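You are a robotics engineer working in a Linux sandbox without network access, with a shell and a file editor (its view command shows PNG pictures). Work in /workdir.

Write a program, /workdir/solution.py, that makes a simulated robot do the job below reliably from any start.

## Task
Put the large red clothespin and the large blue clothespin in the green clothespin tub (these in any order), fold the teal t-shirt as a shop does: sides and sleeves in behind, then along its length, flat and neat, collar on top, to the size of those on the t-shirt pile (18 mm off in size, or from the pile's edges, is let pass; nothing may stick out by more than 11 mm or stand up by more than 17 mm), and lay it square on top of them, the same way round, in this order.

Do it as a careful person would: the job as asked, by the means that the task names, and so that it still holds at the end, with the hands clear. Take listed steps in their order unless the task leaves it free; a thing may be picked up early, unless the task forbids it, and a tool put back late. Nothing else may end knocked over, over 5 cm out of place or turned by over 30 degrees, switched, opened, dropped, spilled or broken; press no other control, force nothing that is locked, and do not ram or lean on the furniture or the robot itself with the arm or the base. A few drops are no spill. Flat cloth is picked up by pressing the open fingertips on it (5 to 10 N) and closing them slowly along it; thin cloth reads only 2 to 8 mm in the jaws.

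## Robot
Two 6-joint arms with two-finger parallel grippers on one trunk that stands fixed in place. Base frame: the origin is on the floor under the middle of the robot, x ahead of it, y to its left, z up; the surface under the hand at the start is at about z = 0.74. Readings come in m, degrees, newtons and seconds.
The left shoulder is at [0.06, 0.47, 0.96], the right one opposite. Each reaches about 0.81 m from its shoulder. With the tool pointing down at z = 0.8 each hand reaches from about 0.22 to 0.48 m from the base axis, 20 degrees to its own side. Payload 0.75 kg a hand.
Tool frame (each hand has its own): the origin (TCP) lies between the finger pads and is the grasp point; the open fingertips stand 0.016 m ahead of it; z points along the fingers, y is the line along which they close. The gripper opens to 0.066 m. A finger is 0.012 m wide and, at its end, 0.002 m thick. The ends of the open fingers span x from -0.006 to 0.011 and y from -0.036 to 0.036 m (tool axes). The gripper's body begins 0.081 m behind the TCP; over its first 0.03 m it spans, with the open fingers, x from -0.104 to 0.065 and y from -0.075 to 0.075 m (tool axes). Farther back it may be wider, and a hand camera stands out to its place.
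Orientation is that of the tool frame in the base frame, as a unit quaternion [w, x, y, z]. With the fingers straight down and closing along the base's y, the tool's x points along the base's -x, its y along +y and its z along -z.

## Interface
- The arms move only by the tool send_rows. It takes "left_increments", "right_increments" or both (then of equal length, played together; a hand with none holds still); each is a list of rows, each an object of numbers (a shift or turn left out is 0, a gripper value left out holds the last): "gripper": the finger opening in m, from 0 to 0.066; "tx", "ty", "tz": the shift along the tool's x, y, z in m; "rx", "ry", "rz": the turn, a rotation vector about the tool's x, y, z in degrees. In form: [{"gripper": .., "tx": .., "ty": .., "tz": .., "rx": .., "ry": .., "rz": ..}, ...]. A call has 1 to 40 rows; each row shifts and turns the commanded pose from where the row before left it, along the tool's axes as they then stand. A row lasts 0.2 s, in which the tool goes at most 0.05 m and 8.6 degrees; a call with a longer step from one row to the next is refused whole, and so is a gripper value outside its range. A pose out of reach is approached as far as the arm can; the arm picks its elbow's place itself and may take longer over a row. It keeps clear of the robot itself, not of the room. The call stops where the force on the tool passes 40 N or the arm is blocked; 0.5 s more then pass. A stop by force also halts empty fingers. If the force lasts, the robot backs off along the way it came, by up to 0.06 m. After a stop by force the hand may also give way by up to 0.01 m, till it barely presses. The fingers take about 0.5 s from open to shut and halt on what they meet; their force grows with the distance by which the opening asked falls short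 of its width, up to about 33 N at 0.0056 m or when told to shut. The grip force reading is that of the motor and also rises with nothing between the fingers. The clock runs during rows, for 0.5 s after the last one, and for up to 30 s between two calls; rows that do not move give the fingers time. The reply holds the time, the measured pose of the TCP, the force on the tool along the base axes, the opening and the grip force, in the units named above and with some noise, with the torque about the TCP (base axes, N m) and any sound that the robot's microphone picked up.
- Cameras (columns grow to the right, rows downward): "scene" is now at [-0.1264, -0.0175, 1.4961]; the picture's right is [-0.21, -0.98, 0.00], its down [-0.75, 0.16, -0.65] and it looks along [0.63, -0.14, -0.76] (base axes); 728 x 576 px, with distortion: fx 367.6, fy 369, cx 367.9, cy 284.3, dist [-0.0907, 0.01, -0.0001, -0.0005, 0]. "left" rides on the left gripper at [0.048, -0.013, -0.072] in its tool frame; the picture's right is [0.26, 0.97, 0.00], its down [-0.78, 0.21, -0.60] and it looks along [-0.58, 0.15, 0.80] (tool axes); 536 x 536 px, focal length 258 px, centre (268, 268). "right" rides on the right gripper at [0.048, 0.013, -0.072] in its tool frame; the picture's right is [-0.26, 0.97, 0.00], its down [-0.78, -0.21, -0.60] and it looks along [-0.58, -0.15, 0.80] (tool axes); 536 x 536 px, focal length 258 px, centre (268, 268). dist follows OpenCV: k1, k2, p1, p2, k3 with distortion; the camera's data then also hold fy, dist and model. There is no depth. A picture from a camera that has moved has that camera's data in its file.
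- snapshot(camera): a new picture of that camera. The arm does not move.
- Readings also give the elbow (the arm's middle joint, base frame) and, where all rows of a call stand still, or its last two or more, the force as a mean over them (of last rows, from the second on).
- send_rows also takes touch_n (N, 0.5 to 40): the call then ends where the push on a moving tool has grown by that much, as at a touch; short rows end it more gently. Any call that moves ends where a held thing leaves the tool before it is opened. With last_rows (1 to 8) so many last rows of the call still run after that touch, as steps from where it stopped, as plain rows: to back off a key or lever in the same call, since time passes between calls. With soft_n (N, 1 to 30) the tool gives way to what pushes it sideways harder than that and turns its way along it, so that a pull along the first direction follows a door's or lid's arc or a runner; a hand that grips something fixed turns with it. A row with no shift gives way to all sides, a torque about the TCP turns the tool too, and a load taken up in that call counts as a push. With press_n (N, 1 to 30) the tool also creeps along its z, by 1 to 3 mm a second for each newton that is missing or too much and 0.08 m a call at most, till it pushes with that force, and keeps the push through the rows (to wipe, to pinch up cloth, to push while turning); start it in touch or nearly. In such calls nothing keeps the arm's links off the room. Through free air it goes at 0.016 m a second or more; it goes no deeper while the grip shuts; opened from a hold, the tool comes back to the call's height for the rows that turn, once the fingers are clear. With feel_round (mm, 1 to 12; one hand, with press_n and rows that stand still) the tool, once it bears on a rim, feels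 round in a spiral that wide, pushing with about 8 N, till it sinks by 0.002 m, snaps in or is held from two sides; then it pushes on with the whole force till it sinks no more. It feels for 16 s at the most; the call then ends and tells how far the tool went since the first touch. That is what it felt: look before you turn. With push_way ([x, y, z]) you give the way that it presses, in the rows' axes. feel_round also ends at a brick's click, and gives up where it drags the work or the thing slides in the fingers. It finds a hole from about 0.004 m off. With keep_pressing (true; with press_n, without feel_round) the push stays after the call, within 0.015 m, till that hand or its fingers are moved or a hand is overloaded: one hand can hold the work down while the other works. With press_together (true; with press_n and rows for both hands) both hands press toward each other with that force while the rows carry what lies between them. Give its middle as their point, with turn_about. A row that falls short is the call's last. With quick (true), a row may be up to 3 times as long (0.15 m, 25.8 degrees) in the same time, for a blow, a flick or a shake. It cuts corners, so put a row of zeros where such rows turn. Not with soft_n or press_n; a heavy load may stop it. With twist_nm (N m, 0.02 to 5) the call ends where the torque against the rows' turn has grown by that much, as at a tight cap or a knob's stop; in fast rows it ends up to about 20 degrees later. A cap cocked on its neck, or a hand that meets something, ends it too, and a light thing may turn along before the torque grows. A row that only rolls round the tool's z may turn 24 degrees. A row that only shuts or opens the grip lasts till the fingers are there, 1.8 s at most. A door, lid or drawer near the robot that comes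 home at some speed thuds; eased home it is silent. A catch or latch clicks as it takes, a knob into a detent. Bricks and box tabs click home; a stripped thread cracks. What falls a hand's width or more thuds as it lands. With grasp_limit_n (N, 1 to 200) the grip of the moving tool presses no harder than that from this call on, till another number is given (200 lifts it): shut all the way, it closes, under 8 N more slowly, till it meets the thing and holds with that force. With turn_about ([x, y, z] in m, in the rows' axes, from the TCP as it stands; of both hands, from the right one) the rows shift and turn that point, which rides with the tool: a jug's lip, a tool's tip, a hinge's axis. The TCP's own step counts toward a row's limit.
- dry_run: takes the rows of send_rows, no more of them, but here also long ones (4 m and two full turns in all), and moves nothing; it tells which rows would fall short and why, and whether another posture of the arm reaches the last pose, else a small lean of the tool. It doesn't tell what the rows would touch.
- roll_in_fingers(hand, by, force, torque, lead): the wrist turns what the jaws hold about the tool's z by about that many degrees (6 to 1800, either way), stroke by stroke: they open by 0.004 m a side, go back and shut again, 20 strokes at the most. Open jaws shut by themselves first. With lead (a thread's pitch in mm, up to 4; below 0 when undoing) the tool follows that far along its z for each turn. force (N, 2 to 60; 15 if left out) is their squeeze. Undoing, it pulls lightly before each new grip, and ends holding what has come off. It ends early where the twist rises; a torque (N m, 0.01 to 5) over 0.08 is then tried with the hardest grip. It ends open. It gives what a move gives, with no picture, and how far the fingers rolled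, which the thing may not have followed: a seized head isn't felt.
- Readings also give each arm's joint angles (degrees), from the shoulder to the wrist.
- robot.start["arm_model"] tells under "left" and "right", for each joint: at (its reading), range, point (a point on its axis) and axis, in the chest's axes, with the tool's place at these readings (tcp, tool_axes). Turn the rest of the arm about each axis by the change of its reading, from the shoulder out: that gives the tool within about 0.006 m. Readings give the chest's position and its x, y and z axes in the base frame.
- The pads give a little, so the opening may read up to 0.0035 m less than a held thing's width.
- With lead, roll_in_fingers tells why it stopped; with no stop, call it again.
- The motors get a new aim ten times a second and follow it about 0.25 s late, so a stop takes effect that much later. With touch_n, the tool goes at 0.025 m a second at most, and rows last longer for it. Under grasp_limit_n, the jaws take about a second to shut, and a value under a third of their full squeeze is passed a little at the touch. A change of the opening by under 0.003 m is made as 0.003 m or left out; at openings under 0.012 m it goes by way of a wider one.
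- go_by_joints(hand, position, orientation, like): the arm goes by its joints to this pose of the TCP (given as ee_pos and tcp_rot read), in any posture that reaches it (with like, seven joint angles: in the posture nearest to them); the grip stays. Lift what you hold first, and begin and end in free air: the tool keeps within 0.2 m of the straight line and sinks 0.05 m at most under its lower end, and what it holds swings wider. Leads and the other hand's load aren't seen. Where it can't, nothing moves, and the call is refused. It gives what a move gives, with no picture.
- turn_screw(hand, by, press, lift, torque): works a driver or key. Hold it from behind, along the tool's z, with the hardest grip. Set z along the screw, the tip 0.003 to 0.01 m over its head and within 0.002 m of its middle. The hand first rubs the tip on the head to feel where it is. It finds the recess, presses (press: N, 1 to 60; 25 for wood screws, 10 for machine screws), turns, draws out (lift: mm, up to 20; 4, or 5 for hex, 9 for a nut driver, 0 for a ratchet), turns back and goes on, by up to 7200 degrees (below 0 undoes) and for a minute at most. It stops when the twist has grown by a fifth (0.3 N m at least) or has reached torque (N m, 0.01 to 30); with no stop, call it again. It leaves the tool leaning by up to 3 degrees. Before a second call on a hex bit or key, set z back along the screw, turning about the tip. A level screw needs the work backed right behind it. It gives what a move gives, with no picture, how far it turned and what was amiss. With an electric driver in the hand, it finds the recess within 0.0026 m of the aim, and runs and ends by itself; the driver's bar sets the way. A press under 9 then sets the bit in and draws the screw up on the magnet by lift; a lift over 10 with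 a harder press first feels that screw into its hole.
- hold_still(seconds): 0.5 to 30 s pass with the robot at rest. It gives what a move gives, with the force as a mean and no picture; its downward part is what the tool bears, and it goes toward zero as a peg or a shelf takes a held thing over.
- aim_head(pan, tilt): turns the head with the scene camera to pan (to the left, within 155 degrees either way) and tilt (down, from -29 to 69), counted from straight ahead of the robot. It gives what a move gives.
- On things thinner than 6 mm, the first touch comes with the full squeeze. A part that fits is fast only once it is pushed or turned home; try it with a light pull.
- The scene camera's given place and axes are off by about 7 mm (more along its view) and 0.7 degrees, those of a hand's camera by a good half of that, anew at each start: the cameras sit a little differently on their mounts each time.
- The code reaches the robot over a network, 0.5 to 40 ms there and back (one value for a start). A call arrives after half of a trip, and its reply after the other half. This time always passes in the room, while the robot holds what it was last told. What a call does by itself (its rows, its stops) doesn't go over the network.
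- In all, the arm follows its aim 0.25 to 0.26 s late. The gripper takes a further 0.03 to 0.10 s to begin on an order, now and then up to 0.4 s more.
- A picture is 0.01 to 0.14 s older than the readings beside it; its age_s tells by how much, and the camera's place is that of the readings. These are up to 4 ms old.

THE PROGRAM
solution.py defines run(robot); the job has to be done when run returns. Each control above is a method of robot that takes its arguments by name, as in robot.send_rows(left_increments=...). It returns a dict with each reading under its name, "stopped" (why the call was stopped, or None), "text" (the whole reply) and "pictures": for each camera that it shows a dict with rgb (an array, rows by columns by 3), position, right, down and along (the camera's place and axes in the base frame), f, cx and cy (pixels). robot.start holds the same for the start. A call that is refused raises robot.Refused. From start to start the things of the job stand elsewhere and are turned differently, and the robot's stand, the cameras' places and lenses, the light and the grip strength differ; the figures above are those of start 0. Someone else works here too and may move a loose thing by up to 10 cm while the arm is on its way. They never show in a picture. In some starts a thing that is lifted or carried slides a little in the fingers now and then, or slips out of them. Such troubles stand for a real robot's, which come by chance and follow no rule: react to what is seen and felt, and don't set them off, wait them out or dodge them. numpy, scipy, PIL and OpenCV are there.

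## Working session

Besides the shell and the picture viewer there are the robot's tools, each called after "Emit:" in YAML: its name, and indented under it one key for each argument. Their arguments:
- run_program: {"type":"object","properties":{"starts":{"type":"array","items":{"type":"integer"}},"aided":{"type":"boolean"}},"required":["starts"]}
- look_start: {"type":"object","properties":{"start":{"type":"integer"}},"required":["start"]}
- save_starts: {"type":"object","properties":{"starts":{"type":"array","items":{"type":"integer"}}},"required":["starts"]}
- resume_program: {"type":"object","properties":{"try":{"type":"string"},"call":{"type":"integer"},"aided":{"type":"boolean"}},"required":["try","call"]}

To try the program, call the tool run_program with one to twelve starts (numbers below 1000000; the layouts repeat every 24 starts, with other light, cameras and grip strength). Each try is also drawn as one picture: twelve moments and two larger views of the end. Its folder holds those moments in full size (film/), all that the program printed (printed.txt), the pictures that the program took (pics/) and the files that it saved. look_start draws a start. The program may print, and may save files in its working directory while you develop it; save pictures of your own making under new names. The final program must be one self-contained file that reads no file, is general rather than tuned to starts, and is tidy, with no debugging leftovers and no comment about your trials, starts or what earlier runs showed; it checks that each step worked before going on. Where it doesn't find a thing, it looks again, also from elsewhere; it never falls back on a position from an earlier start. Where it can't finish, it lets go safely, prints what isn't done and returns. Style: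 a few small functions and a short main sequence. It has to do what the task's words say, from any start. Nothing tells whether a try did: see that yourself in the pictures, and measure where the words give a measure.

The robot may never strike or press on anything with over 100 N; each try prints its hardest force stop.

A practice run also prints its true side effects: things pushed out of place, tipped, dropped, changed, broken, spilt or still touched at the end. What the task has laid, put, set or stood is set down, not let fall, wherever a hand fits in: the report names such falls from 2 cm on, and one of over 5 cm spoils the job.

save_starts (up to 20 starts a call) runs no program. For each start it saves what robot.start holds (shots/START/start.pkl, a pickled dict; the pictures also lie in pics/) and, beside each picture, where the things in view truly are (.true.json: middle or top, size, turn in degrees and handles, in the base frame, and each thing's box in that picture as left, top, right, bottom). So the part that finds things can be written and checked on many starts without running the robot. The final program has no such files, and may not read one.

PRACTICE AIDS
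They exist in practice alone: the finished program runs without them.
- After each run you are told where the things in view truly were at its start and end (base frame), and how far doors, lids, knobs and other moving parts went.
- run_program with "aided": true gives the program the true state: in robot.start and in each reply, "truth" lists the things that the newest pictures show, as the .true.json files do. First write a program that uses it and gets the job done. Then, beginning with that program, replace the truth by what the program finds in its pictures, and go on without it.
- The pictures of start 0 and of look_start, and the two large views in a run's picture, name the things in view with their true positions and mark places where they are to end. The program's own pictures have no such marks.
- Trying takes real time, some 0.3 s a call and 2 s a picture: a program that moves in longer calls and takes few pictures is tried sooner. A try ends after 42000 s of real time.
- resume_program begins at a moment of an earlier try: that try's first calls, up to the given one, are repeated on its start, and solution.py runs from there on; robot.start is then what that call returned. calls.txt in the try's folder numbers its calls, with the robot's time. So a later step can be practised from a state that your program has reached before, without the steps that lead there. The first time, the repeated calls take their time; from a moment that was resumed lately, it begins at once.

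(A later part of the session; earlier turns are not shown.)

Emit:
run_program:
  starts: [0,1,3,4,5,6,7,10,15,16,17,23]
  aided: true

```text
start 0: the program crashed; ended at 222 s after 105 calls; force stops 0; side effects: none; picture: runs/018_start0/film.png
truly, at the start (base frame, m): large red clothespin middle [0.292, 0.067, 0.748], turned 167.0 degrees; peg tub top [0.553, 0.215, 0.744], turned -64.0 degrees; large blue clothespin middle [0.448, 0.064, 0.748], turned -96.0 degrees; teal t-shirt middle [0.483, -0.173, 0.768], its own corners (two of the hem, then the upper outer ends) [[0.485, -0.216, 0.743], [0.425, -0.2, 0.741], [0.506, -0.033, 0.741], [0.524, -0.251, 0.745]], the middle of its top edge [0.539, -0.223, 0.742], 22% lying open
truly, at the end (base frame, m): large red clothespin middle [0.643, 0.407, 0.752], turned 117.0 degrees; peg tub top [0.661, 0.417, 0.744], turned -66.0 degrees; large blue clothespin middle [0.677, 0.423, 0.752], turned -66.0 degrees; teal t-shirt middle [0.461, -0.51, 0.79], its own corners (two of the hem, then the upper outer ends) [[0.592, -0.401, 0.783], [0.57, -0.62, 0.762], [0.395, -0.529, 0.786], [0.469, -0.428, 0.79]], the middle of its top edge [0.592, -0.5, 0.783], 32% lying open; folded orange t-shirt middle [0.489, -0.497, 0.771], turned -90.0 degrees; folded yellow t-shirt middle [0.498, -0.494, 0.75], turned -91.0 degrees; red shop towel middle [0.623, 0.676, 0.758], its own corners [[0.579, 0.685, 0.741], [0.543, 0.618, 0.755], [0.661, 0.527, 0.742], [0.641, 0.803, 0.741]], 33% lying open; green clothespin tub middle [0.661, 0.417, 0.76], turned -66.0 degrees
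Traceback (most recent call last):
  File "solution.py", line 547, in run
    see_pile(A, 'back')
    ~~~~~~~~^^^^^^^^^^^
  File "solution.py", line 348, in see_pile
    pic = A.snap(tag=tag); c, yaw, a, b = pile_of(pic); print('pile', c, yaw, a, b)
                                          ~~~~~~~^^^^^
  File "solution.py", line 186, in pile_of
    C = outline(largest(colour_mask(top_view(pic, TABLE + 0.04), 'orange') * (GRID[..., 1] < 0.05) * (GRID[..., 0] < 0.85)).astype(np.uint8))
  File "solution.py", line 158, in outline
    c = max(cv2.findContours(mask, cv2.RETR_EXTERNAL, cv2.CHAIN_APPROX_NONE)[0], key=len)[:, 0]
        ~~~^^^^^^^^^^^^^^^^^^^^^^^^^^^^^^^^^^^^^^^^^^^^^^^^^^^^^^^^^^^^^^^^^^^^^^^^^^^^^^
ValueError: max() iterable argument is empty

start 1: the program ran to its end; ended at 219 s after 99 calls; force stops 0; side effects: none; picture: runs/018_start1/film.png
truly, at the start (base frame, m): large red clothespin middle [0.439, 0.055, 0.748], turned -58.0 degrees; peg tub top [0.531, 0.215, 0.744], turned -55.0 degrees; large blue clothespin middle [0.288, 0.086, 0.748], turned -112.0 degrees; teal t-shirt middle [0.479, -0.22, 0.768], its own corners (two of the hem, then the upper outer ends) [[0.495, -0.26, 0.743], [0.433, -0.265, 0.741], [0.455, -0.08, 0.741], [0.543, -0.28, 0.745]], the middle of its top edge [0.549, -0.249, 0.742], 22% lying open; green clothespin tub middle [0.531, 0.215, 0.76], turned -55.0 degrees
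truly, at the end (base frame, m): large red clothespin middle [0.648, 0.409, 0.752], turned -59.0 degrees; peg tub top [0.657, 0.421, 0.744], turned -58.0 degrees; large blue clothespin middle [0.675, 0.428, 0.752], turned -54.0 degrees; teal t-shirt middle [0.489, -0.532, 0.789], its own corners (two of the hem, then the upper outer ends) [[0.537, -0.41, 0.786], [0.595, -0.579, 0.743], [0.454, -0.604, 0.795], [0.383, -0.433, 0.741]], the middle of its top edge [0.563, -0.463, 0.79], 31% lying open; folded orange t-shirt middle [0.507, -0.498, 0.771], turned -61.0 degrees; folded yellow t-shirt middle [0.512, -0.492, 0.75], turned -63.0 degrees; green clothespin tub middle [0.657, 0.421, 0.76], turned -58.0 degrees; red shop towel middle [0.623, 0.677, 0.758], its own corners [[0.579, 0.685, 0.741], [0.543, 0.618, 0.755], [0.661, 0.528, 0.742], [0.64, 0.804, 0.741]], 33% lying open

start 3: the program ran to its end; ended at 225 s after 106 calls; force stops 0; side effects: none; picture: runs/018_start3/film.png
truly, at the start (base frame, m): large red clothespin middle [0.242, 0.277, 0.748], turned 79.0 degrees; peg tub top [0.46, 0.087, 0.744], turned -106.0 degrees; large blue clothespin middle [0.314, 0.074, 0.748], turned -57.0 degrees; teal t-shirt middle [0.303, -0.173, 0.768], its own corners (two of the hem, then the upper outer ends) [[0.307, -0.215, 0.743], [0.246, -0.203, 0.741], [0.317, -0.031, 0.741], [0.348, -0.248, 0.745]], the middle of its top edge [0.362, -0.219, 0.742], 22% lying open; green clothespin tub middle [0.46, 0.087, 0.76], turned -106.0 degrees
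truly, at the end (base frame, m): large red clothespin middle [0.638, 0.424, 0.752], turned 77.0 degrees; peg tub top [0.657, 0.419, 0.744], turned -104.0 degrees; large blue clothespin middle [0.662, 0.417, 0.752], turned -104.0 degrees; teal t-shirt middle [0.406, -0.486, 0.787], its own corners (two of the hem, then the upper outer ends) [[0.452, -0.354, 0.742], [0.543, -0.591, 0.744], [0.41, -0.536, 0.786], [0.403, -0.434, 0.787]], the middle of its top edge [0.533, -0.437, 0.784], 35% lying open; red shop towel middle [0.523, 0.676, 0.758], its own corners [[0.479, 0.685, 0.741], [0.443, 0.618, 0.755], [0.561, 0.527, 0.742], [0.541, 0.803, 0.741]], 33% lying open; folded orange t-shirt middle [0.429, -0.48, 0.771], turned -75.0 degrees; green clothespin tub middle [0.657, 0.419, 0.76], turned -104.0 degrees; folded yellow t-shirt middle [0.439, -0.471, 0.75], turned -77.0 degrees

start 4: the program ran to its end; ended at 239 s after 118 calls; force stops 0; side effects: tee pile was pushed out of place; tee is still touched; picture: runs/018_start4/film.png
truly, at the start (base frame, m): large red clothespin middle [0.302, 0.197, 0.748], turned -70.0 degrees; peg tub top [0.554, 0.218, 0.744], turned -124.0 degrees; large blue clothespin middle [0.381, 0.116, 0.748], turned -107.0 degrees; teal t-shirt middle [0.47, -0.106, 0.768], its own corners (two of the hem, then the upper outer ends) [[0.484, -0.146, 0.743], [0.422, -0.149, 0.741], [0.45, 0.035, 0.741], [0.532, -0.168, 0.745]], the middle of its top edge [0.538, -0.137, 0.742], 22% lying open; green clothespin tub middle [0.554, 0.218, 0.76], turned -124.0 degrees
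truly, at the end (base frame, m): large blue clothespin middle [0.644, 0.431, 0.752], turned 53.0 degrees; teal t-shirt middle [0.377, 0.277, 0.756], its own corners (two of the hem, then the upper outer ends) [[0.441, 0.453, 0.742], [0.417, 0.348, 0.748], [0.424, 0.158, 0.794], [0.44, 0.395, 0.741]], the middle of its top edge [0.39, 0.198, 0.753], 31% lying open; folded orange t-shirt middle [0.379, -0.063, 0.771], turned -69.0 degrees; folded yellow t-shirt middle [0.389, -0.062, 0.75], turned -72.0 degrees; green clothespin tub middle [0.661, 0.429, 0.76], turned -125.0 degrees

start 5: the program ran to its end; ended at 214 s after 98 calls; force stops 0; side effects: none; picture: runs/018_start5/film.png
truly, at the start (base frame, m): large red clothespin middle [0.282, 0.29, 0.748], turned 41.0 degrees; peg tub top [0.544, 0.256, 0.744], turned -117.0 degrees; large blue clothespin middle [0.383, 0.234, 0.748], turned 91.0 degrees; teal t-shirt middle [0.474, -0.177, 0.768], its own corners (two of the hem, then the upper outer ends) [[0.494, -0.216, 0.743], [0.433, -0.227, 0.741], [0.435, -0.04, 0.741], [0.544, -0.231, 0.745]], the middle of its top edge [0.546, -0.199, 0.742], 22% lying open; green clothespin tub middle [0.544, 0.256, 0.76], turned -117.0 degrees
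truly, at the end (base frame, m): large red clothespin middle [0.671, 0.422, 0.752], turned 68.0 degrees; peg tub top [0.659, 0.433, 0.744], turned -111.0 degrees; large blue clothespin middle [0.65, 0.447, 0.752], turned -106.0 degrees; teal t-shirt middle [0.464, -0.468, 0.793], its own corners (two of the hem, then the upper outer ends) [[0.566, -0.318, 0.742], [0.576, -0.537, 0.793], [0.404, -0.528, 0.799], [0.437, -0.446, 0.786]], the middle of its top edge [0.591, -0.474, 0.783], 29% lying open; folded orange t-shirt middle [0.491, -0.466, 0.771], turned -83.0 degrees; folded yellow t-shirt middle [0.502, -0.461, 0.75], turned -84.0 degrees; green clothespin tub middle [0.659, 0.433, 0.76], turned -111.0 degrees; red shop towel middle [0.623, 0.726, 0.758], its own corners [[0.579, 0.735, 0.741], [0.543, 0.668, 0.755], [0.661, 0.577, 0.742], [0.641, 0.853, 0.741]], 33% lying open

start 6: the program crashed; ended at 229 s after 103 calls; force stops 1, the hardest at 40 N; side effects: none; picture: runs/018_start6/film.png
truly, at the start (base frame, m): large red clothespin middle [0.328, 0.131, 0.748], turned -88.0 degrees; peg tub top [0.586, 0.096, 0.744], turned -123.0 degrees; large blue clothespin middle [0.397, 0.208, 0.748], turned 88.0 degrees; teal t-shirt middle [0.536, -0.2, 0.768], its own corners (two of the hem, then the upper outer ends) [[0.551, -0.24, 0.743], [0.489, -0.244, 0.741], [0.513, -0.059, 0.741], [0.599, -0.261, 0.745]], the middle of its top edge [0.605, -0.229, 0.742], 22% lying open; green clothespin tub middle [0.586, 0.096, 0.76], turned -123.0 degrees
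truly, at the end (base frame, m): large red clothespin middle [0.665, 0.35, 0.752], turned -108.0 degrees; peg tub top [0.675, 0.363, 0.744], turned -110.0 degrees; large blue clothespin middle [0.691, 0.369, 0.752], turned 74.0 degrees; teal t-shirt middle [0.501, -0.543, 0.79], its own corners (two of the hem, then the upper outer ends) [[0.575, -0.4, 0.756], [0.615, -0.624, 0.784], [0.465, -0.561, 0.786], [0.525, -0.559, 0.792]], the middle of its top edge [0.584, -0.504, 0.785], 31% lying open; folded orange t-shirt middle [0.519, -0.559, 0.771], turned -73.0 degrees; folded yellow t-shirt middle [0.525, -0.543, 0.75], turned -73.0 degrees; green clothespin tub middle [0.675, 0.363, 0.76], turned -110.0 degrees
Traceback (most recent call last):
  File "solution.py", line 547, in run
    see_pile(A, 'back')
    ~~~~~~~~^^^^^^^^^^^
  File "solution.py", line 348, in see_pile
    pic = A.snap(tag=tag); c, yaw, a, b = pile_of(pic); print('pile', c, yaw, a, b)
                                          ~~~~~~~^^^^^
  File "solution.py", line 186, in pile_of
    C = outline(largest(colour_mask(top_view(pic, TABLE + 0.04), 'orange') * (GRID[..., 1] < 0.05) * (GRID[..., 0] < 0.85)).astype(np.uint8))
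  File "solution.py", line 158, in outline
    c = max(cv2.findContours(mask, cv2.RETR_EXTERNAL, cv2.CHAIN_APPROX_NONE)[0], key=len)[:, 0]
        ~~~^^^^^^^^^^^^^^^^^^^^^^^^^^^^^^^^^^^^^^^^^^^^^^^^^^^^^^^^^^^^^^^^^^^^^^^^^^^^^^
ValueError: max() iterable argument is empty

start 7: the program ran to its end; ended at 213 s after 108 calls; force stops 0; side effects: none; picture: runs/018_start7/film.png
truly, at the start (base frame, m): large red clothespin middle [0.332, 0.145, 0.748], turned -72.0 degrees; peg tub top [0.534, 0.153, 0.744], turned -73.0 degrees; large blue clothespin middle [0.422, 0.123, 0.748], turned -74.0 degrees; teal t-shirt middle [0.521, -0.183, 0.768], its own corners (two of the hem, then the upper outer ends) [[0.517, -0.226, 0.743], [0.46, -0.202, 0.741], [0.564, -0.047, 0.741], [0.551, -0.266, 0.745]], the middle of its top edge [0.57, -0.241, 0.742], 22% lying open; green clothespin tub middle [0.534, 0.153, 0.76], turned -73.0 degrees
truly, at the end (base frame, m): large red clothespin middle [0.645, 0.415, 0.752], turned -70.0 degrees; peg tub top [0.661, 0.419, 0.744], turned -73.0 degrees; large blue clothespin middle [0.676, 0.424, 0.752], turned -73.0 degrees; teal t-shirt middle [0.532, -0.566, 0.789], its own corners (two of the hem, then the upper outer ends) [[0.593, -0.431, 0.778], [0.653, -0.673, 0.749], [0.489, -0.625, 0.79], [0.502, -0.542, 0.786]], the middle of its top edge [0.663, -0.548, 0.783], 32% lying open; folded orange t-shirt middle [0.562, -0.548, 0.771], turned -77.0 degrees; folded yellow t-shirt middle [0.574, -0.536, 0.75], turned -77.0 degrees; green clothespin tub middle [0.661, 0.419, 0.76], turned -73.0 degrees

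start 10: the program crashed; ended at 144 s after 83 calls; force stops 0; side effects: none; picture: runs/018_start10/film.png
truly, at the start (base frame, m): large red clothespin middle [0.302, 0.21, 0.748], turned 15.0 degrees; peg tub top [0.465, 0.265, 0.744], turned -108.0 degrees; large blue clothespin middle [0.263, 0.338, 0.748], turned -114.0 degrees; teal t-shirt middle [0.438, 0.036, 0.768], its own corners (two of the hem, then the upper outer ends) [[0.453, -0.004, 0.743], [0.392, -0.008, 0.741], [0.415, 0.177, 0.741], [0.502, -0.025, 0.745]], the middle of its top edge [0.507, 0.007, 0.742], 22% lying open; green clothespin tub middle [0.465, 0.265, 0.76], turned -108.0 degrees
truly, at the end (base frame, m): large red clothespin middle [0.643, 0.432, 0.752], turned -110.0 degrees; peg tub top [0.66, 0.422, 0.744], turned -110.0 degrees; large blue clothespin middle [0.671, 0.421, 0.752], turned -120.0 degrees; teal t-shirt middle [0.515, 0.164, 0.754], its own corners (two of the hem, then the upper outer ends) [[0.532, 0.202, 0.755], [0.256, 0.201, 0.756], [0.601, 0.21, 0.742], [0.63, 0.1, 0.741]], the middle of its top edge [0.501, 0.134, 0.742], 38% lying open; green clothespin tub middle [0.66, 0.422, 0.76], turned -110.0 degrees; red shop towel middle [0.573, 0.826, 0.758], its own corners [[0.529, 0.835, 0.741], [0.493, 0.768, 0.755], [0.611, 0.677, 0.742], [0.591, 0.953, 0.741]], 33% lying open
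Traceback (most recent call last):
  File "solution.py", line 532, in run
    pic = z_fold(A, pic, near + 0.205, 0.46, vh, want)
  File "solution.py", line 435, in z_fold
    w = widths(A.snap(tag=f'Z{i}'), y0); off = {'left': (w[0] + w[1]) / 2 - want[0], 'right': (w[4] + w[5] + w[6]) / 3 - want[1]}
  File "solution.py", line 420, in widths
    us = np.arange(0.10, 0.35, 0.02); line = np.polyfit(us, [C[abs(U - u) < 0.004, 0].max() for u in us], 1)
                                                             ~~~~~~~~~~~~~~~~~~~~~~~~~~~~^^
ValueError: zero-size array to reduction operation maximum which has no identity

start 15: the program ran to its end; ended at 236 s after 108 calls; force stops 0; side effects: none; picture: runs/018_start15/film.png
truly, at the start (base frame, m): large red clothespin middle [0.319, 0.225, 0.748], turned 55.0 degrees; peg tub top [0.564, 0.336, 0.744], turned -108.0 degrees; large blue clothespin middle [0.446, 0.231, 0.748], turned -133.0 degrees; teal t-shirt middle [0.472, 0.031, 0.768], its own corners (two of the hem, then the upper outer ends) [[0.46, -0.011, 0.743], [0.408, 0.024, 0.741], [0.54, 0.156, 0.741], [0.485, -0.057, 0.745]], the middle of its top edge [0.509, -0.035, 0.742], 22% lying open; green clothespin tub middle [0.564, 0.336, 0.76], turned -108.0 degrees
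truly, at the end (base frame, m): large red clothespin middle [0.669, 0.414, 0.752], turned -113.0 degrees; peg tub top [0.66, 0.43, 0.744], turned -109.0 degrees; large blue clothespin middle [0.646, 0.441, 0.752], turned -124.0 degrees; teal t-shirt middle [0.382, -0.471, 0.788], its own corners (two of the hem, then the upper outer ends) [[0.452, -0.324, 0.774], [0.51, -0.591, 0.75], [0.35, -0.532, 0.788], [0.376, -0.422, 0.787]], the middle of its top edge [0.504, -0.417, 0.783], 34% lying open; folded orange t-shirt middle [0.409, -0.452, 0.771], turned -72.0 degrees; green clothespin tub middle [0.66, 0.43, 0.76], turned -109.0 degrees; folded yellow t-shirt middle [0.419, -0.441, 0.75], turned -74.0 degrees

start 16: the program ran to its end; ended at 227 s after 99 calls; force stops 0; side effects: large blue clothespin was let fall 3 cm into its place; picture: runs/018_start16/film.png
truly, at the start (base frame, m): large red clothespin middle [0.306, 0.103, 0.748], turned -55.0 degrees; peg tub top [0.532, 0.129, 0.744], turned -114.0 degrees; large blue clothespin middle [0.276, 0.222, 0.748], turned -95.0 degrees; teal t-shirt middle [0.512, -0.122, 0.768], its own corners (two of the hem, then the upper outer ends) [[0.531, -0.161, 0.743], [0.47, -0.171, 0.741], [0.474, 0.015, 0.741], [0.582, -0.176, 0.745]], the middle of its top edge [0.584, -0.144, 0.742], 22% lying open; green clothespin tub middle [0.532, 0.129, 0.76], turned -114.0 degrees
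truly, at the end (base frame, m): large red clothespin middle [0.642, 0.425, 0.752], turned -107.0 degrees; peg tub top [0.66, 0.42, 0.744], turned -110.0 degrees; large blue clothespin middle [0.668, 0.416, 0.752], turned -120.0 degrees; teal t-shirt middle [0.379, -0.513, 0.789], its own corners (two of the hem, then the upper outer ends) [[0.482, -0.41, 0.785], [0.45, -0.613, 0.757], [0.338, -0.597, 0.794], [0.365, -0.501, 0.786]], the middle of its top edge [0.486, -0.506, 0.786], 34% lying open; folded orange t-shirt middle [0.39, -0.51, 0.771], turned -85.0 degrees; green clothespin tub middle [0.66, 0.42, 0.76], turned -110.0 degrees; folded yellow t-shirt middle [0.402, -0.498, 0.75], turned -86.0 degrees; red shop towel middle [0.623, 0.726, 0.758], its own corners [[0.579, 0.735, 0.741], [0.543, 0.668, 0.755], [0.661, 0.577, 0.742], [0.641, 0.853, 0.741]], 33% lying open

start 17: the program crashed; ended at 231 s after 102 calls; force stops 0; side effects: none; picture: runs/018_start17/film.png
truly, at the start (base frame, m): large red clothespin middle [0.462, 0.135, 0.748], turned -122.0 degrees; peg tub top [0.576, 0.312, 0.744], turned -96.0 degrees; large blue clothespin middle [0.405, 0.284, 0.748], turned -122.0 degrees; teal t-shirt middle [0.501, -0.026, 0.768], its own corners (two of the hem, then the upper outer ends) [[0.498, -0.07, 0.743], [0.44, -0.048, 0.741], [0.538, 0.111, 0.741], [0.533, -0.109, 0.745]], the middle of its top edge [0.551, -0.082, 0.742], 22% lying open; green clothespin tub middle [0.576, 0.312, 0.76], turned -96.0 degrees
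truly, at the end (base frame, m): large red clothespin middle [0.644, 0.42, 0.752], turned -99.0 degrees; peg tub top [0.663, 0.426, 0.744], turned -98.0 degrees; large blue clothespin middle [0.663, 0.428, 0.752], turned 84.0 degrees; teal t-shirt middle [0.409, -0.505, 0.786], its own corners (two of the hem, then the upper outer ends) [[0.514, -0.427, 0.784], [0.456, -0.661, 0.742], [0.347, -0.558, 0.792], [0.486, -0.401, 0.749]], the middle of its top edge [0.538, -0.541, 0.783], 35% lying open; folded orange t-shirt middle [0.432, -0.499, 0.771], turned -100.0 degrees; folded yellow t-shirt middle [0.439, -0.508, 0.75], turned -101.0 degrees; green clothespin tub middle [0.663, 0.426, 0.76], turned -98.0 degrees
Traceback (most recent call last):
  File "solution.py", line 547, in run
    see_pile(A, 'back')
    ~~~~~~~~^^^^^^^^^^^
  File "solution.py", line 348, in see_pile
    pic = A.snap(tag=tag); c, yaw, a, b = pile_of(pic); print('pile', c, yaw, a, b)
                                          ~~~~~~~^^^^^
  File "solution.py", line 186, in pile_of
    C = outline(largest(colour_mask(top_view(pic, TABLE + 0.04), 'orange') * (GRID[..., 1] < 0.05) * (GRID[..., 0] < 0.85)).astype(np.uint8))
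  File "solution.py", line 158, in outline
    c = max(cv2.findContours(mask, cv2.RETR_EXTERNAL, cv2.CHAIN_APPROX_NONE)[0], key=len)[:, 0]
        ~~~^^^^^^^^^^^^^^^^^^^^^^^^^^^^^^^^^^^^^^^^^^^^^^^^^^^^^^^^^^^^^^^^^^^^^^^^^^^^^^
ValueError: max() iterable argument is empty

start 23: the program ran to its end; ended at 217 s after 99 calls; force stops 0; side effects: none; picture: runs/018_start23/film.png
truly, at the start (base frame, m): large red clothespin middle [0.294, 0.342, 0.748], turned 132.0 degrees; peg tub top [0.463, 0.253, 0.744], turned -93.0 degrees; large blue clothespin middle [0.272, 0.241, 0.748], turned -86.0 degrees; teal t-shirt middle [0.488, -0.028, 0.768], its own corners (two of the hem, then the upper outer ends) [[0.483, -0.071, 0.743], [0.426, -0.045, 0.741], [0.535, 0.107, 0.741], [0.515, -0.112, 0.745]], the middle of its top edge [0.535, -0.087, 0.742], 22% lying open; green clothespin tub middle [0.463, 0.253, 0.76], turned -93.0 degrees
truly, at the end (base frame, m): large red clothespin middle [0.646, 0.426, 0.752], turned 87.0 degrees; peg tub top [0.662, 0.424, 0.744], turned -94.0 degrees; large blue clothespin middle [0.678, 0.427, 0.752], turned -94.0 degrees; teal t-shirt middle [0.477, -0.441, 0.792], its own corners (two of the hem, then the upper outer ends) [[0.616, -0.322, 0.742], [0.561, -0.552, 0.784], [0.426, -0.456, 0.792], [0.435, -0.432, 0.791]], the middle of its top edge [0.548, -0.426, 0.787], 30% lying open; folded orange t-shirt middle [0.484, -0.46, 0.771], turned -90.0 degrees; folded yellow t-shirt middle [0.49, -0.458, 0.75], turned -91.0 degrees; green clothespin tub middle [0.662, 0.424, 0.76], turned -94.0 degrees
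```

```bash
cd /workdir; COLS=6 python3 dev/view.py 018 all strip 0.22 0.58 -0.10 0.55 0.0021 0.748; cp /tmp/m.png /tmp/m1.png; COLS=6 python3 dev/view.py 018 all end 0.2 0.6 -0.36 0.06 0.0014 0.795; cp /tmp/m.png /tmp/m2.png; for s in 0 1 3 4 5 6 7 10 15 16 17 23; do echo "== $s $(grep -m1 variant runs/018_start$s/log.txt)"; grep -E '^pinched [ZS]|^Z lay|^widths|^correct|^hang' runs/018_start$s/log.txt | sed 's/np.float64//g; s/\(\.[0-9][0-9][0-9]\)[0-9]*/\1/g; s/left//g; s/right//g; s/ far.*//' | cut -c1-100 | tr '\n' ';' | sed "s/'//g; s/://g; s/0\././g"; echo;  done
```

```text
== 0 variant ('side', 0.045, 0.02, 0, 0.082, (0.178, 0.208))
pinched Z0 [.004, .005];widths [.192 .198 .202 .201 .203 .201 .198];Z lay { -.126,  -.18} { (.017),  (-.007)};widths [.186 .19  .195 .197 .2   .199 .196];Z lay { -.100,  -.191} { (.010),  (-.009)};widths [.172 .176 .183 .192 .199 .199 .196];Z lay { -.084,  -.206} { (-.003),  (-.009)};widths [.175 .179 .184 .193 .196 .195 .193];pinched S [.004, .003];hang .434 end .202 span .096;correct -.005 .226;
== 1 variant ('ridge', 0.02, 0.04, 0.012, 0.082, (0.178, 0.208))
pinched Z0 [.005, .003];widths [.195 .199 .205 .211 .213 .212 .209];Z lay { -.126,  -.18} { (.019),  (.003)};widths [.186 .189 .196 .202 .203 .202 .202];Z lay { -.097,  -.175} { (.009),  (-.005)};widths [.182 .187 .195 .201 .203 .202 .201];Z lay { -.082,  -.184} { (.006),  (-.005)};widths [.183 .186 .194 .201 .202 .201 .199];pinched S [.004, .004];hang .423 end .186 span .155;correct -.007 .19;
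== 3 variant ('side', 0.045, 0.02, 0, 0.072, (0.165, 0.208))
pinched Z0 [.004, .005];widths [.176 .182 .187 .19  .193 .192 .192];Z lay { -.106,  -.18} { (.013),  (-.015)};widths [.175 .178 .184 .191 .194 .193 .194];Z lay { -.085,  -.204} { (.011),  (-.014)};widths [.17  .175 .185 .193 .195 .196 .195];Z lay { -.068,  -.226} { (.007),  (-.012)};widths [.168 .175 .185 .195 .197 .195 .195];pinched S [.004, .004];hang .44 end .202 span .111;correct -.011 .223;
== 4 variant ('top', 0.02, 0.038, 0.012, 0.072, (0.165, 0.208))
pinched Z0 [.005, .001];widths [.134 .172 .169 .154 .072 .054 .053];Z lay { -.106,  -.18} { (-.012),  (-.148)};widths [.142 .191 .186 .171 .126 .004 .004];Z lay { -.125,  -.21} { (.001),  (-.163)};widths [.112 .169 .178 .168 .144 .014 .016];Z lay { -.123,  -.24} { (-.024),  (-.150)};widths [.123 .174 .18  .167 .139 .01  .011];pinched S [.007, .0];
== 5 variant ('side', 0.035, 0.015, 0, 0.092, (0.19, 0.208))
pinched Z0 [.005, .004];widths [.198 .2   .202 .202 .2   .191 .186];Z lay { -.146,  -.18} { (.008),  (-.015)};widths [.196 .196 .199 .203 .204 .203 .195];Z lay { -.133,  -.204} { (.006),  (-.007)};widths [.196 .196 .198 .202 .205 .201 .195];pinched S [.004, .003];hang .443 end .204 span .112;correct -.017 .232;
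== 6 variant ('ridge', 0.03, 0.048, 0.015, 0.072, (0.165, 0.208))
pinched Z0 [.005, .004];widths [.18  .182 .185 .19  .189 .189 .186];Z lay { -.106,  -.18} { (.015),  (-.019)};widths [.174 .178 .184 .192 .197 .198 .193];Z lay { -.082,  -.21} { (.010),  (-.011)};widths [.17  .176 .184 .193 .201 .2   .197];Z lay { -.065,  -.228} { (.008),  (-.008)};widths [.169 .175 .184 .192 .2   .2   .197];pinched S [.003, .006];hang .403 end .178 span .142;correct .025 .19;
== 7 variant ('side', 0.035, 0.015, 0, 0.082, (0.178, 0.208))
pinched Z0 [.005, .004];widths [.186 .186 .193 .203 .204 .205 .203];Z lay { -.126,  -.18} { (.007),  (-.003)};widths [.188 .187 .197 .203 .201 .202 .201];pinched S [.003, .003];hang .434 end .207 span .127;correct -.013 .222;
== 10 variant ('top', 0.015, 0.03, 0.012, 0.082, (0.178, 0.208))
pinched Z0 [.025, .025];pinched Z1 [.030, .030];pinched Z2 [.032, .032];
== 15 variant ('side', 0.045, 0.032, 0, 0.082, (0.178, 0.208))
pinched Z0 [.004, .005];widths [.2   .203 .208 .213 .218 .22  .219];Z lay { -.126,  -.18} { (.023),  (.010)};widths [.189 .189 .192 .199 .203 .205 .204];Z lay { -.096,  -.163} { (.010),  (-.004)};widths [.183 .184 .188 .193 .197 .199 .2  ];Z lay { -.080,  -.170} { (.005),  (-.009)};widths [.185 .185 .187 .193 .195 .195 .195];pinched S [.006, .004];hang .421 end .19 span .102;correct -.003 .218;
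== 16 variant ('ridge', 0.015, 0.032, 0.015, 0.092, (0.19, 0.208))
pinched Z0 [.005, .006];widths [.158 .17  .19  .207 .207 .199 .199];Z lay { -.146,  -.18} { (-.026),  (-.006)};widths [.16  .176 .194 .219 .225 .226 .221];Z lay { -.176,  -.189} { (-.021),  (.015)};widths [.077 .195 .203 .209 .215 .212 .209];Z lay { -.206,  -.165} { (-.054),  (.003)};widths [.07  .195 .202 .208 .212 .208 .205];pinched S [.004, .005];hang .413 end .188 span .181;correct -.025 .19;
== 17 variant ('side', 0.028, 0.02, 0, 0.072, (0.165, 0.208))
pinched Z0 [.005, .004];widths [.18  .185 .192 .196 .203 .205 .206];Z lay { -.106,  -.18} { (.017),  (-.003)};widths [.173 .178 .185 .194 .201 .204 .205];Z lay { -.079,  -.185} { (.010),  (-.004)};widths [.171 .178 .182 .193 .199 .202 .201];Z lay { -.063,  -.192} { (.009),  (-.007)};widths [.174 .179 .184 .194 .202 .203 .203];pinched S [.004, .004];hang .429 end .202 span .143;correct .017 .19;
== 23 variant ('top', 0.028, 0.045, 0.015, 0.082, (0.178, 0.208))
pinched Z0 [.004, .005];widths [.184 .185 .187 .191 .194 .192 .192];Z lay { -.126,  -.18} { (.006),  (-.014)};widths [.18  .183 .19  .194 .196 .194 .191];Z lay { -.116,  -.203} { (.003),  (-.014)};widths [.187 .192 .199 .202 .201 .198 .198];Z lay { -.111,  -.225} { (.011),  (-.008)};widths [.188 .193 .2   .204 .203 .203 .201];pinched S [.006, .008];hang .402 end .177 span .148;correct .016 .19;
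```

View /tmp/m1.png

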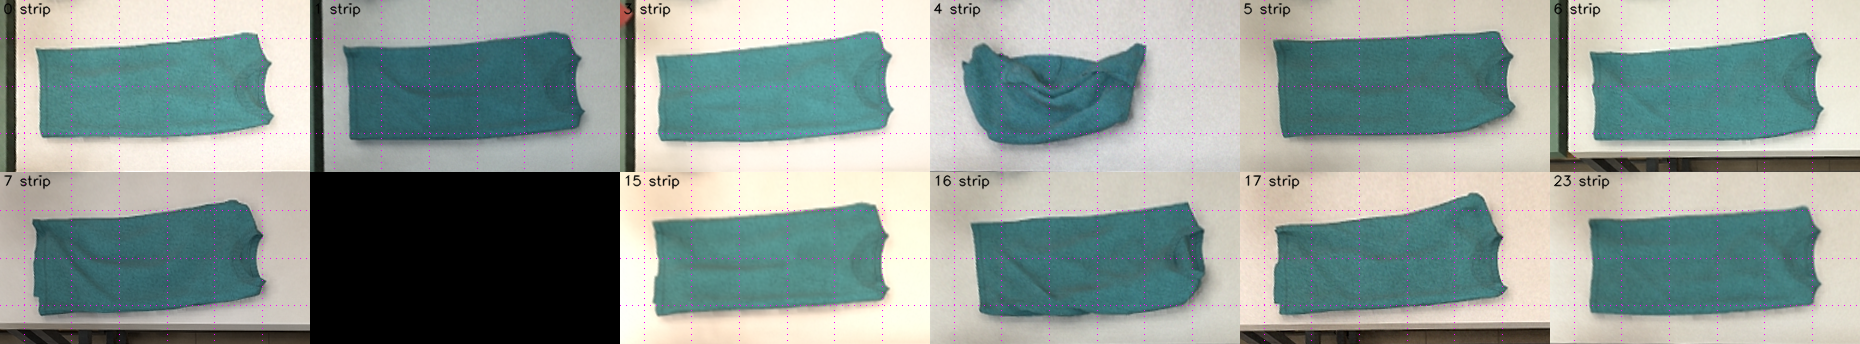

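View /tmp/m2.png

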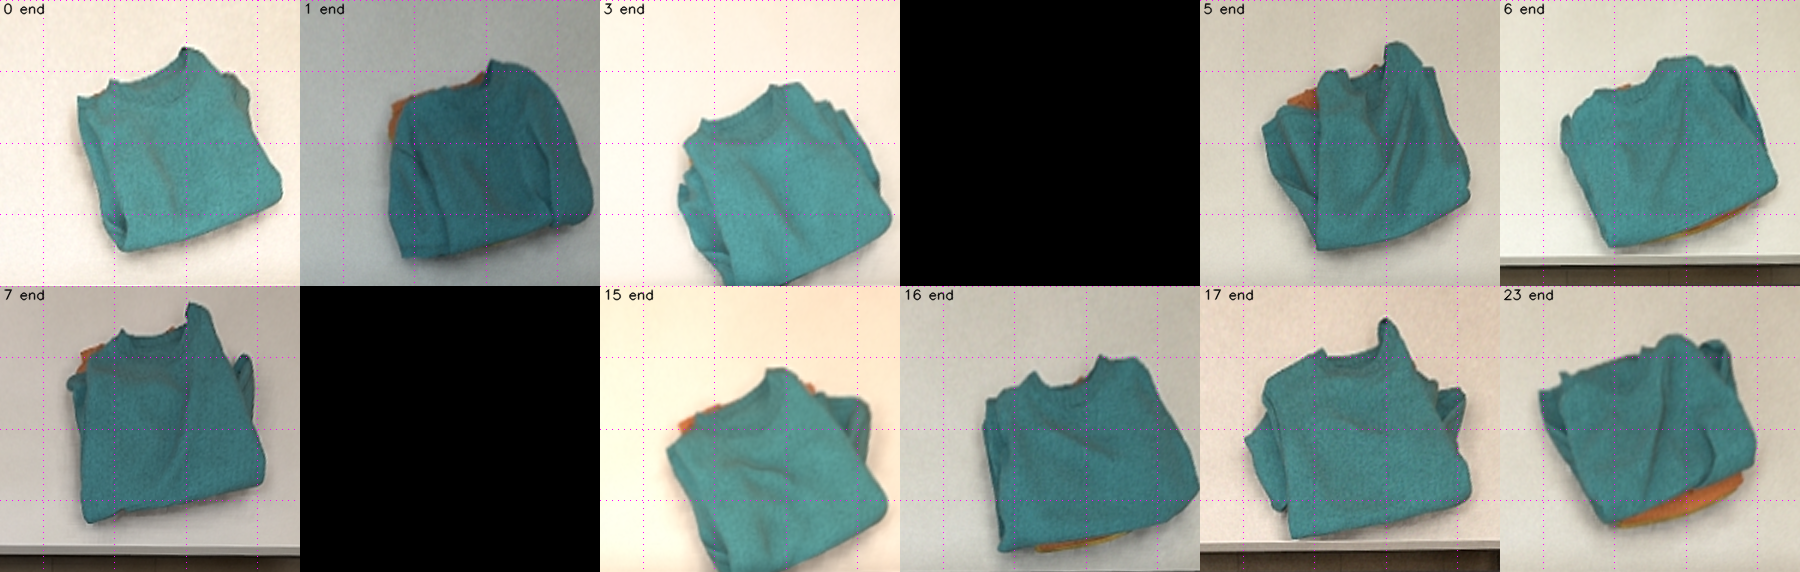

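```bash
cd /workdir; ls; ls dev runs | head -150; wc -l dev/lib4.py dev/e.py
```

```text
dev
pics
runs
shots
solution.py
start0
dev:
cam.py
chain.py
crop.py
e.py
e014.py
e015.py
e016.py
e017.py
fake.py
lib0.py
lib1.py
lib2.py
lib3.py
lib4.py
mk.py
mont.py
t.py
view.py

runs:
002_start1
004_start0
005_start0
006_start0
007_start0
008_start0
009_start0
010_start0
010_start4
010_start5
011_start0
011_start10
011_start12
011_start15
011_start16
011_start23
011_start4
011_start5
012_start0
012_start1
012_start10
012_start12
012_start13
012_start14
012_start15
012_start16
012_start17
012_start23
012_start4
012_start5
013_start0
013_start1
013_start10
013_start12
013_start13
013_start14
013_start15
013_start16
013_start17
013_start23
013_start4
013_start5
014_start0
014_start1
014_start10
014_start15
014_start16
014_start17
014_start23
014_start3
014_start4
014_start5
014_start6
014_start7
015_start0
015_start1
015_start10
015_start15
015_start16
015_start17
015_start23
015_start3
015_start4
015_start5
015_start6
015_start7
016_start0
016_start1
016_start10
016_start15
016_start16
016_start17
016_start23
016_start3
016_start4
016_start5
016_start6
016_start7
017_start0
017_start1
017_start10
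017_start15
017_start16
017_start17
017_start23
017_start3
017_start4
017_start5
017_start6
017_start7
018_start0
018_start1
018_start10
018_start15
018_start16
018_start17
018_start23
018_start3
018_start4
018_start5
018_start6
018_start7
  401 dev/lib4.py
  145 dev/e.py
  546 total
```

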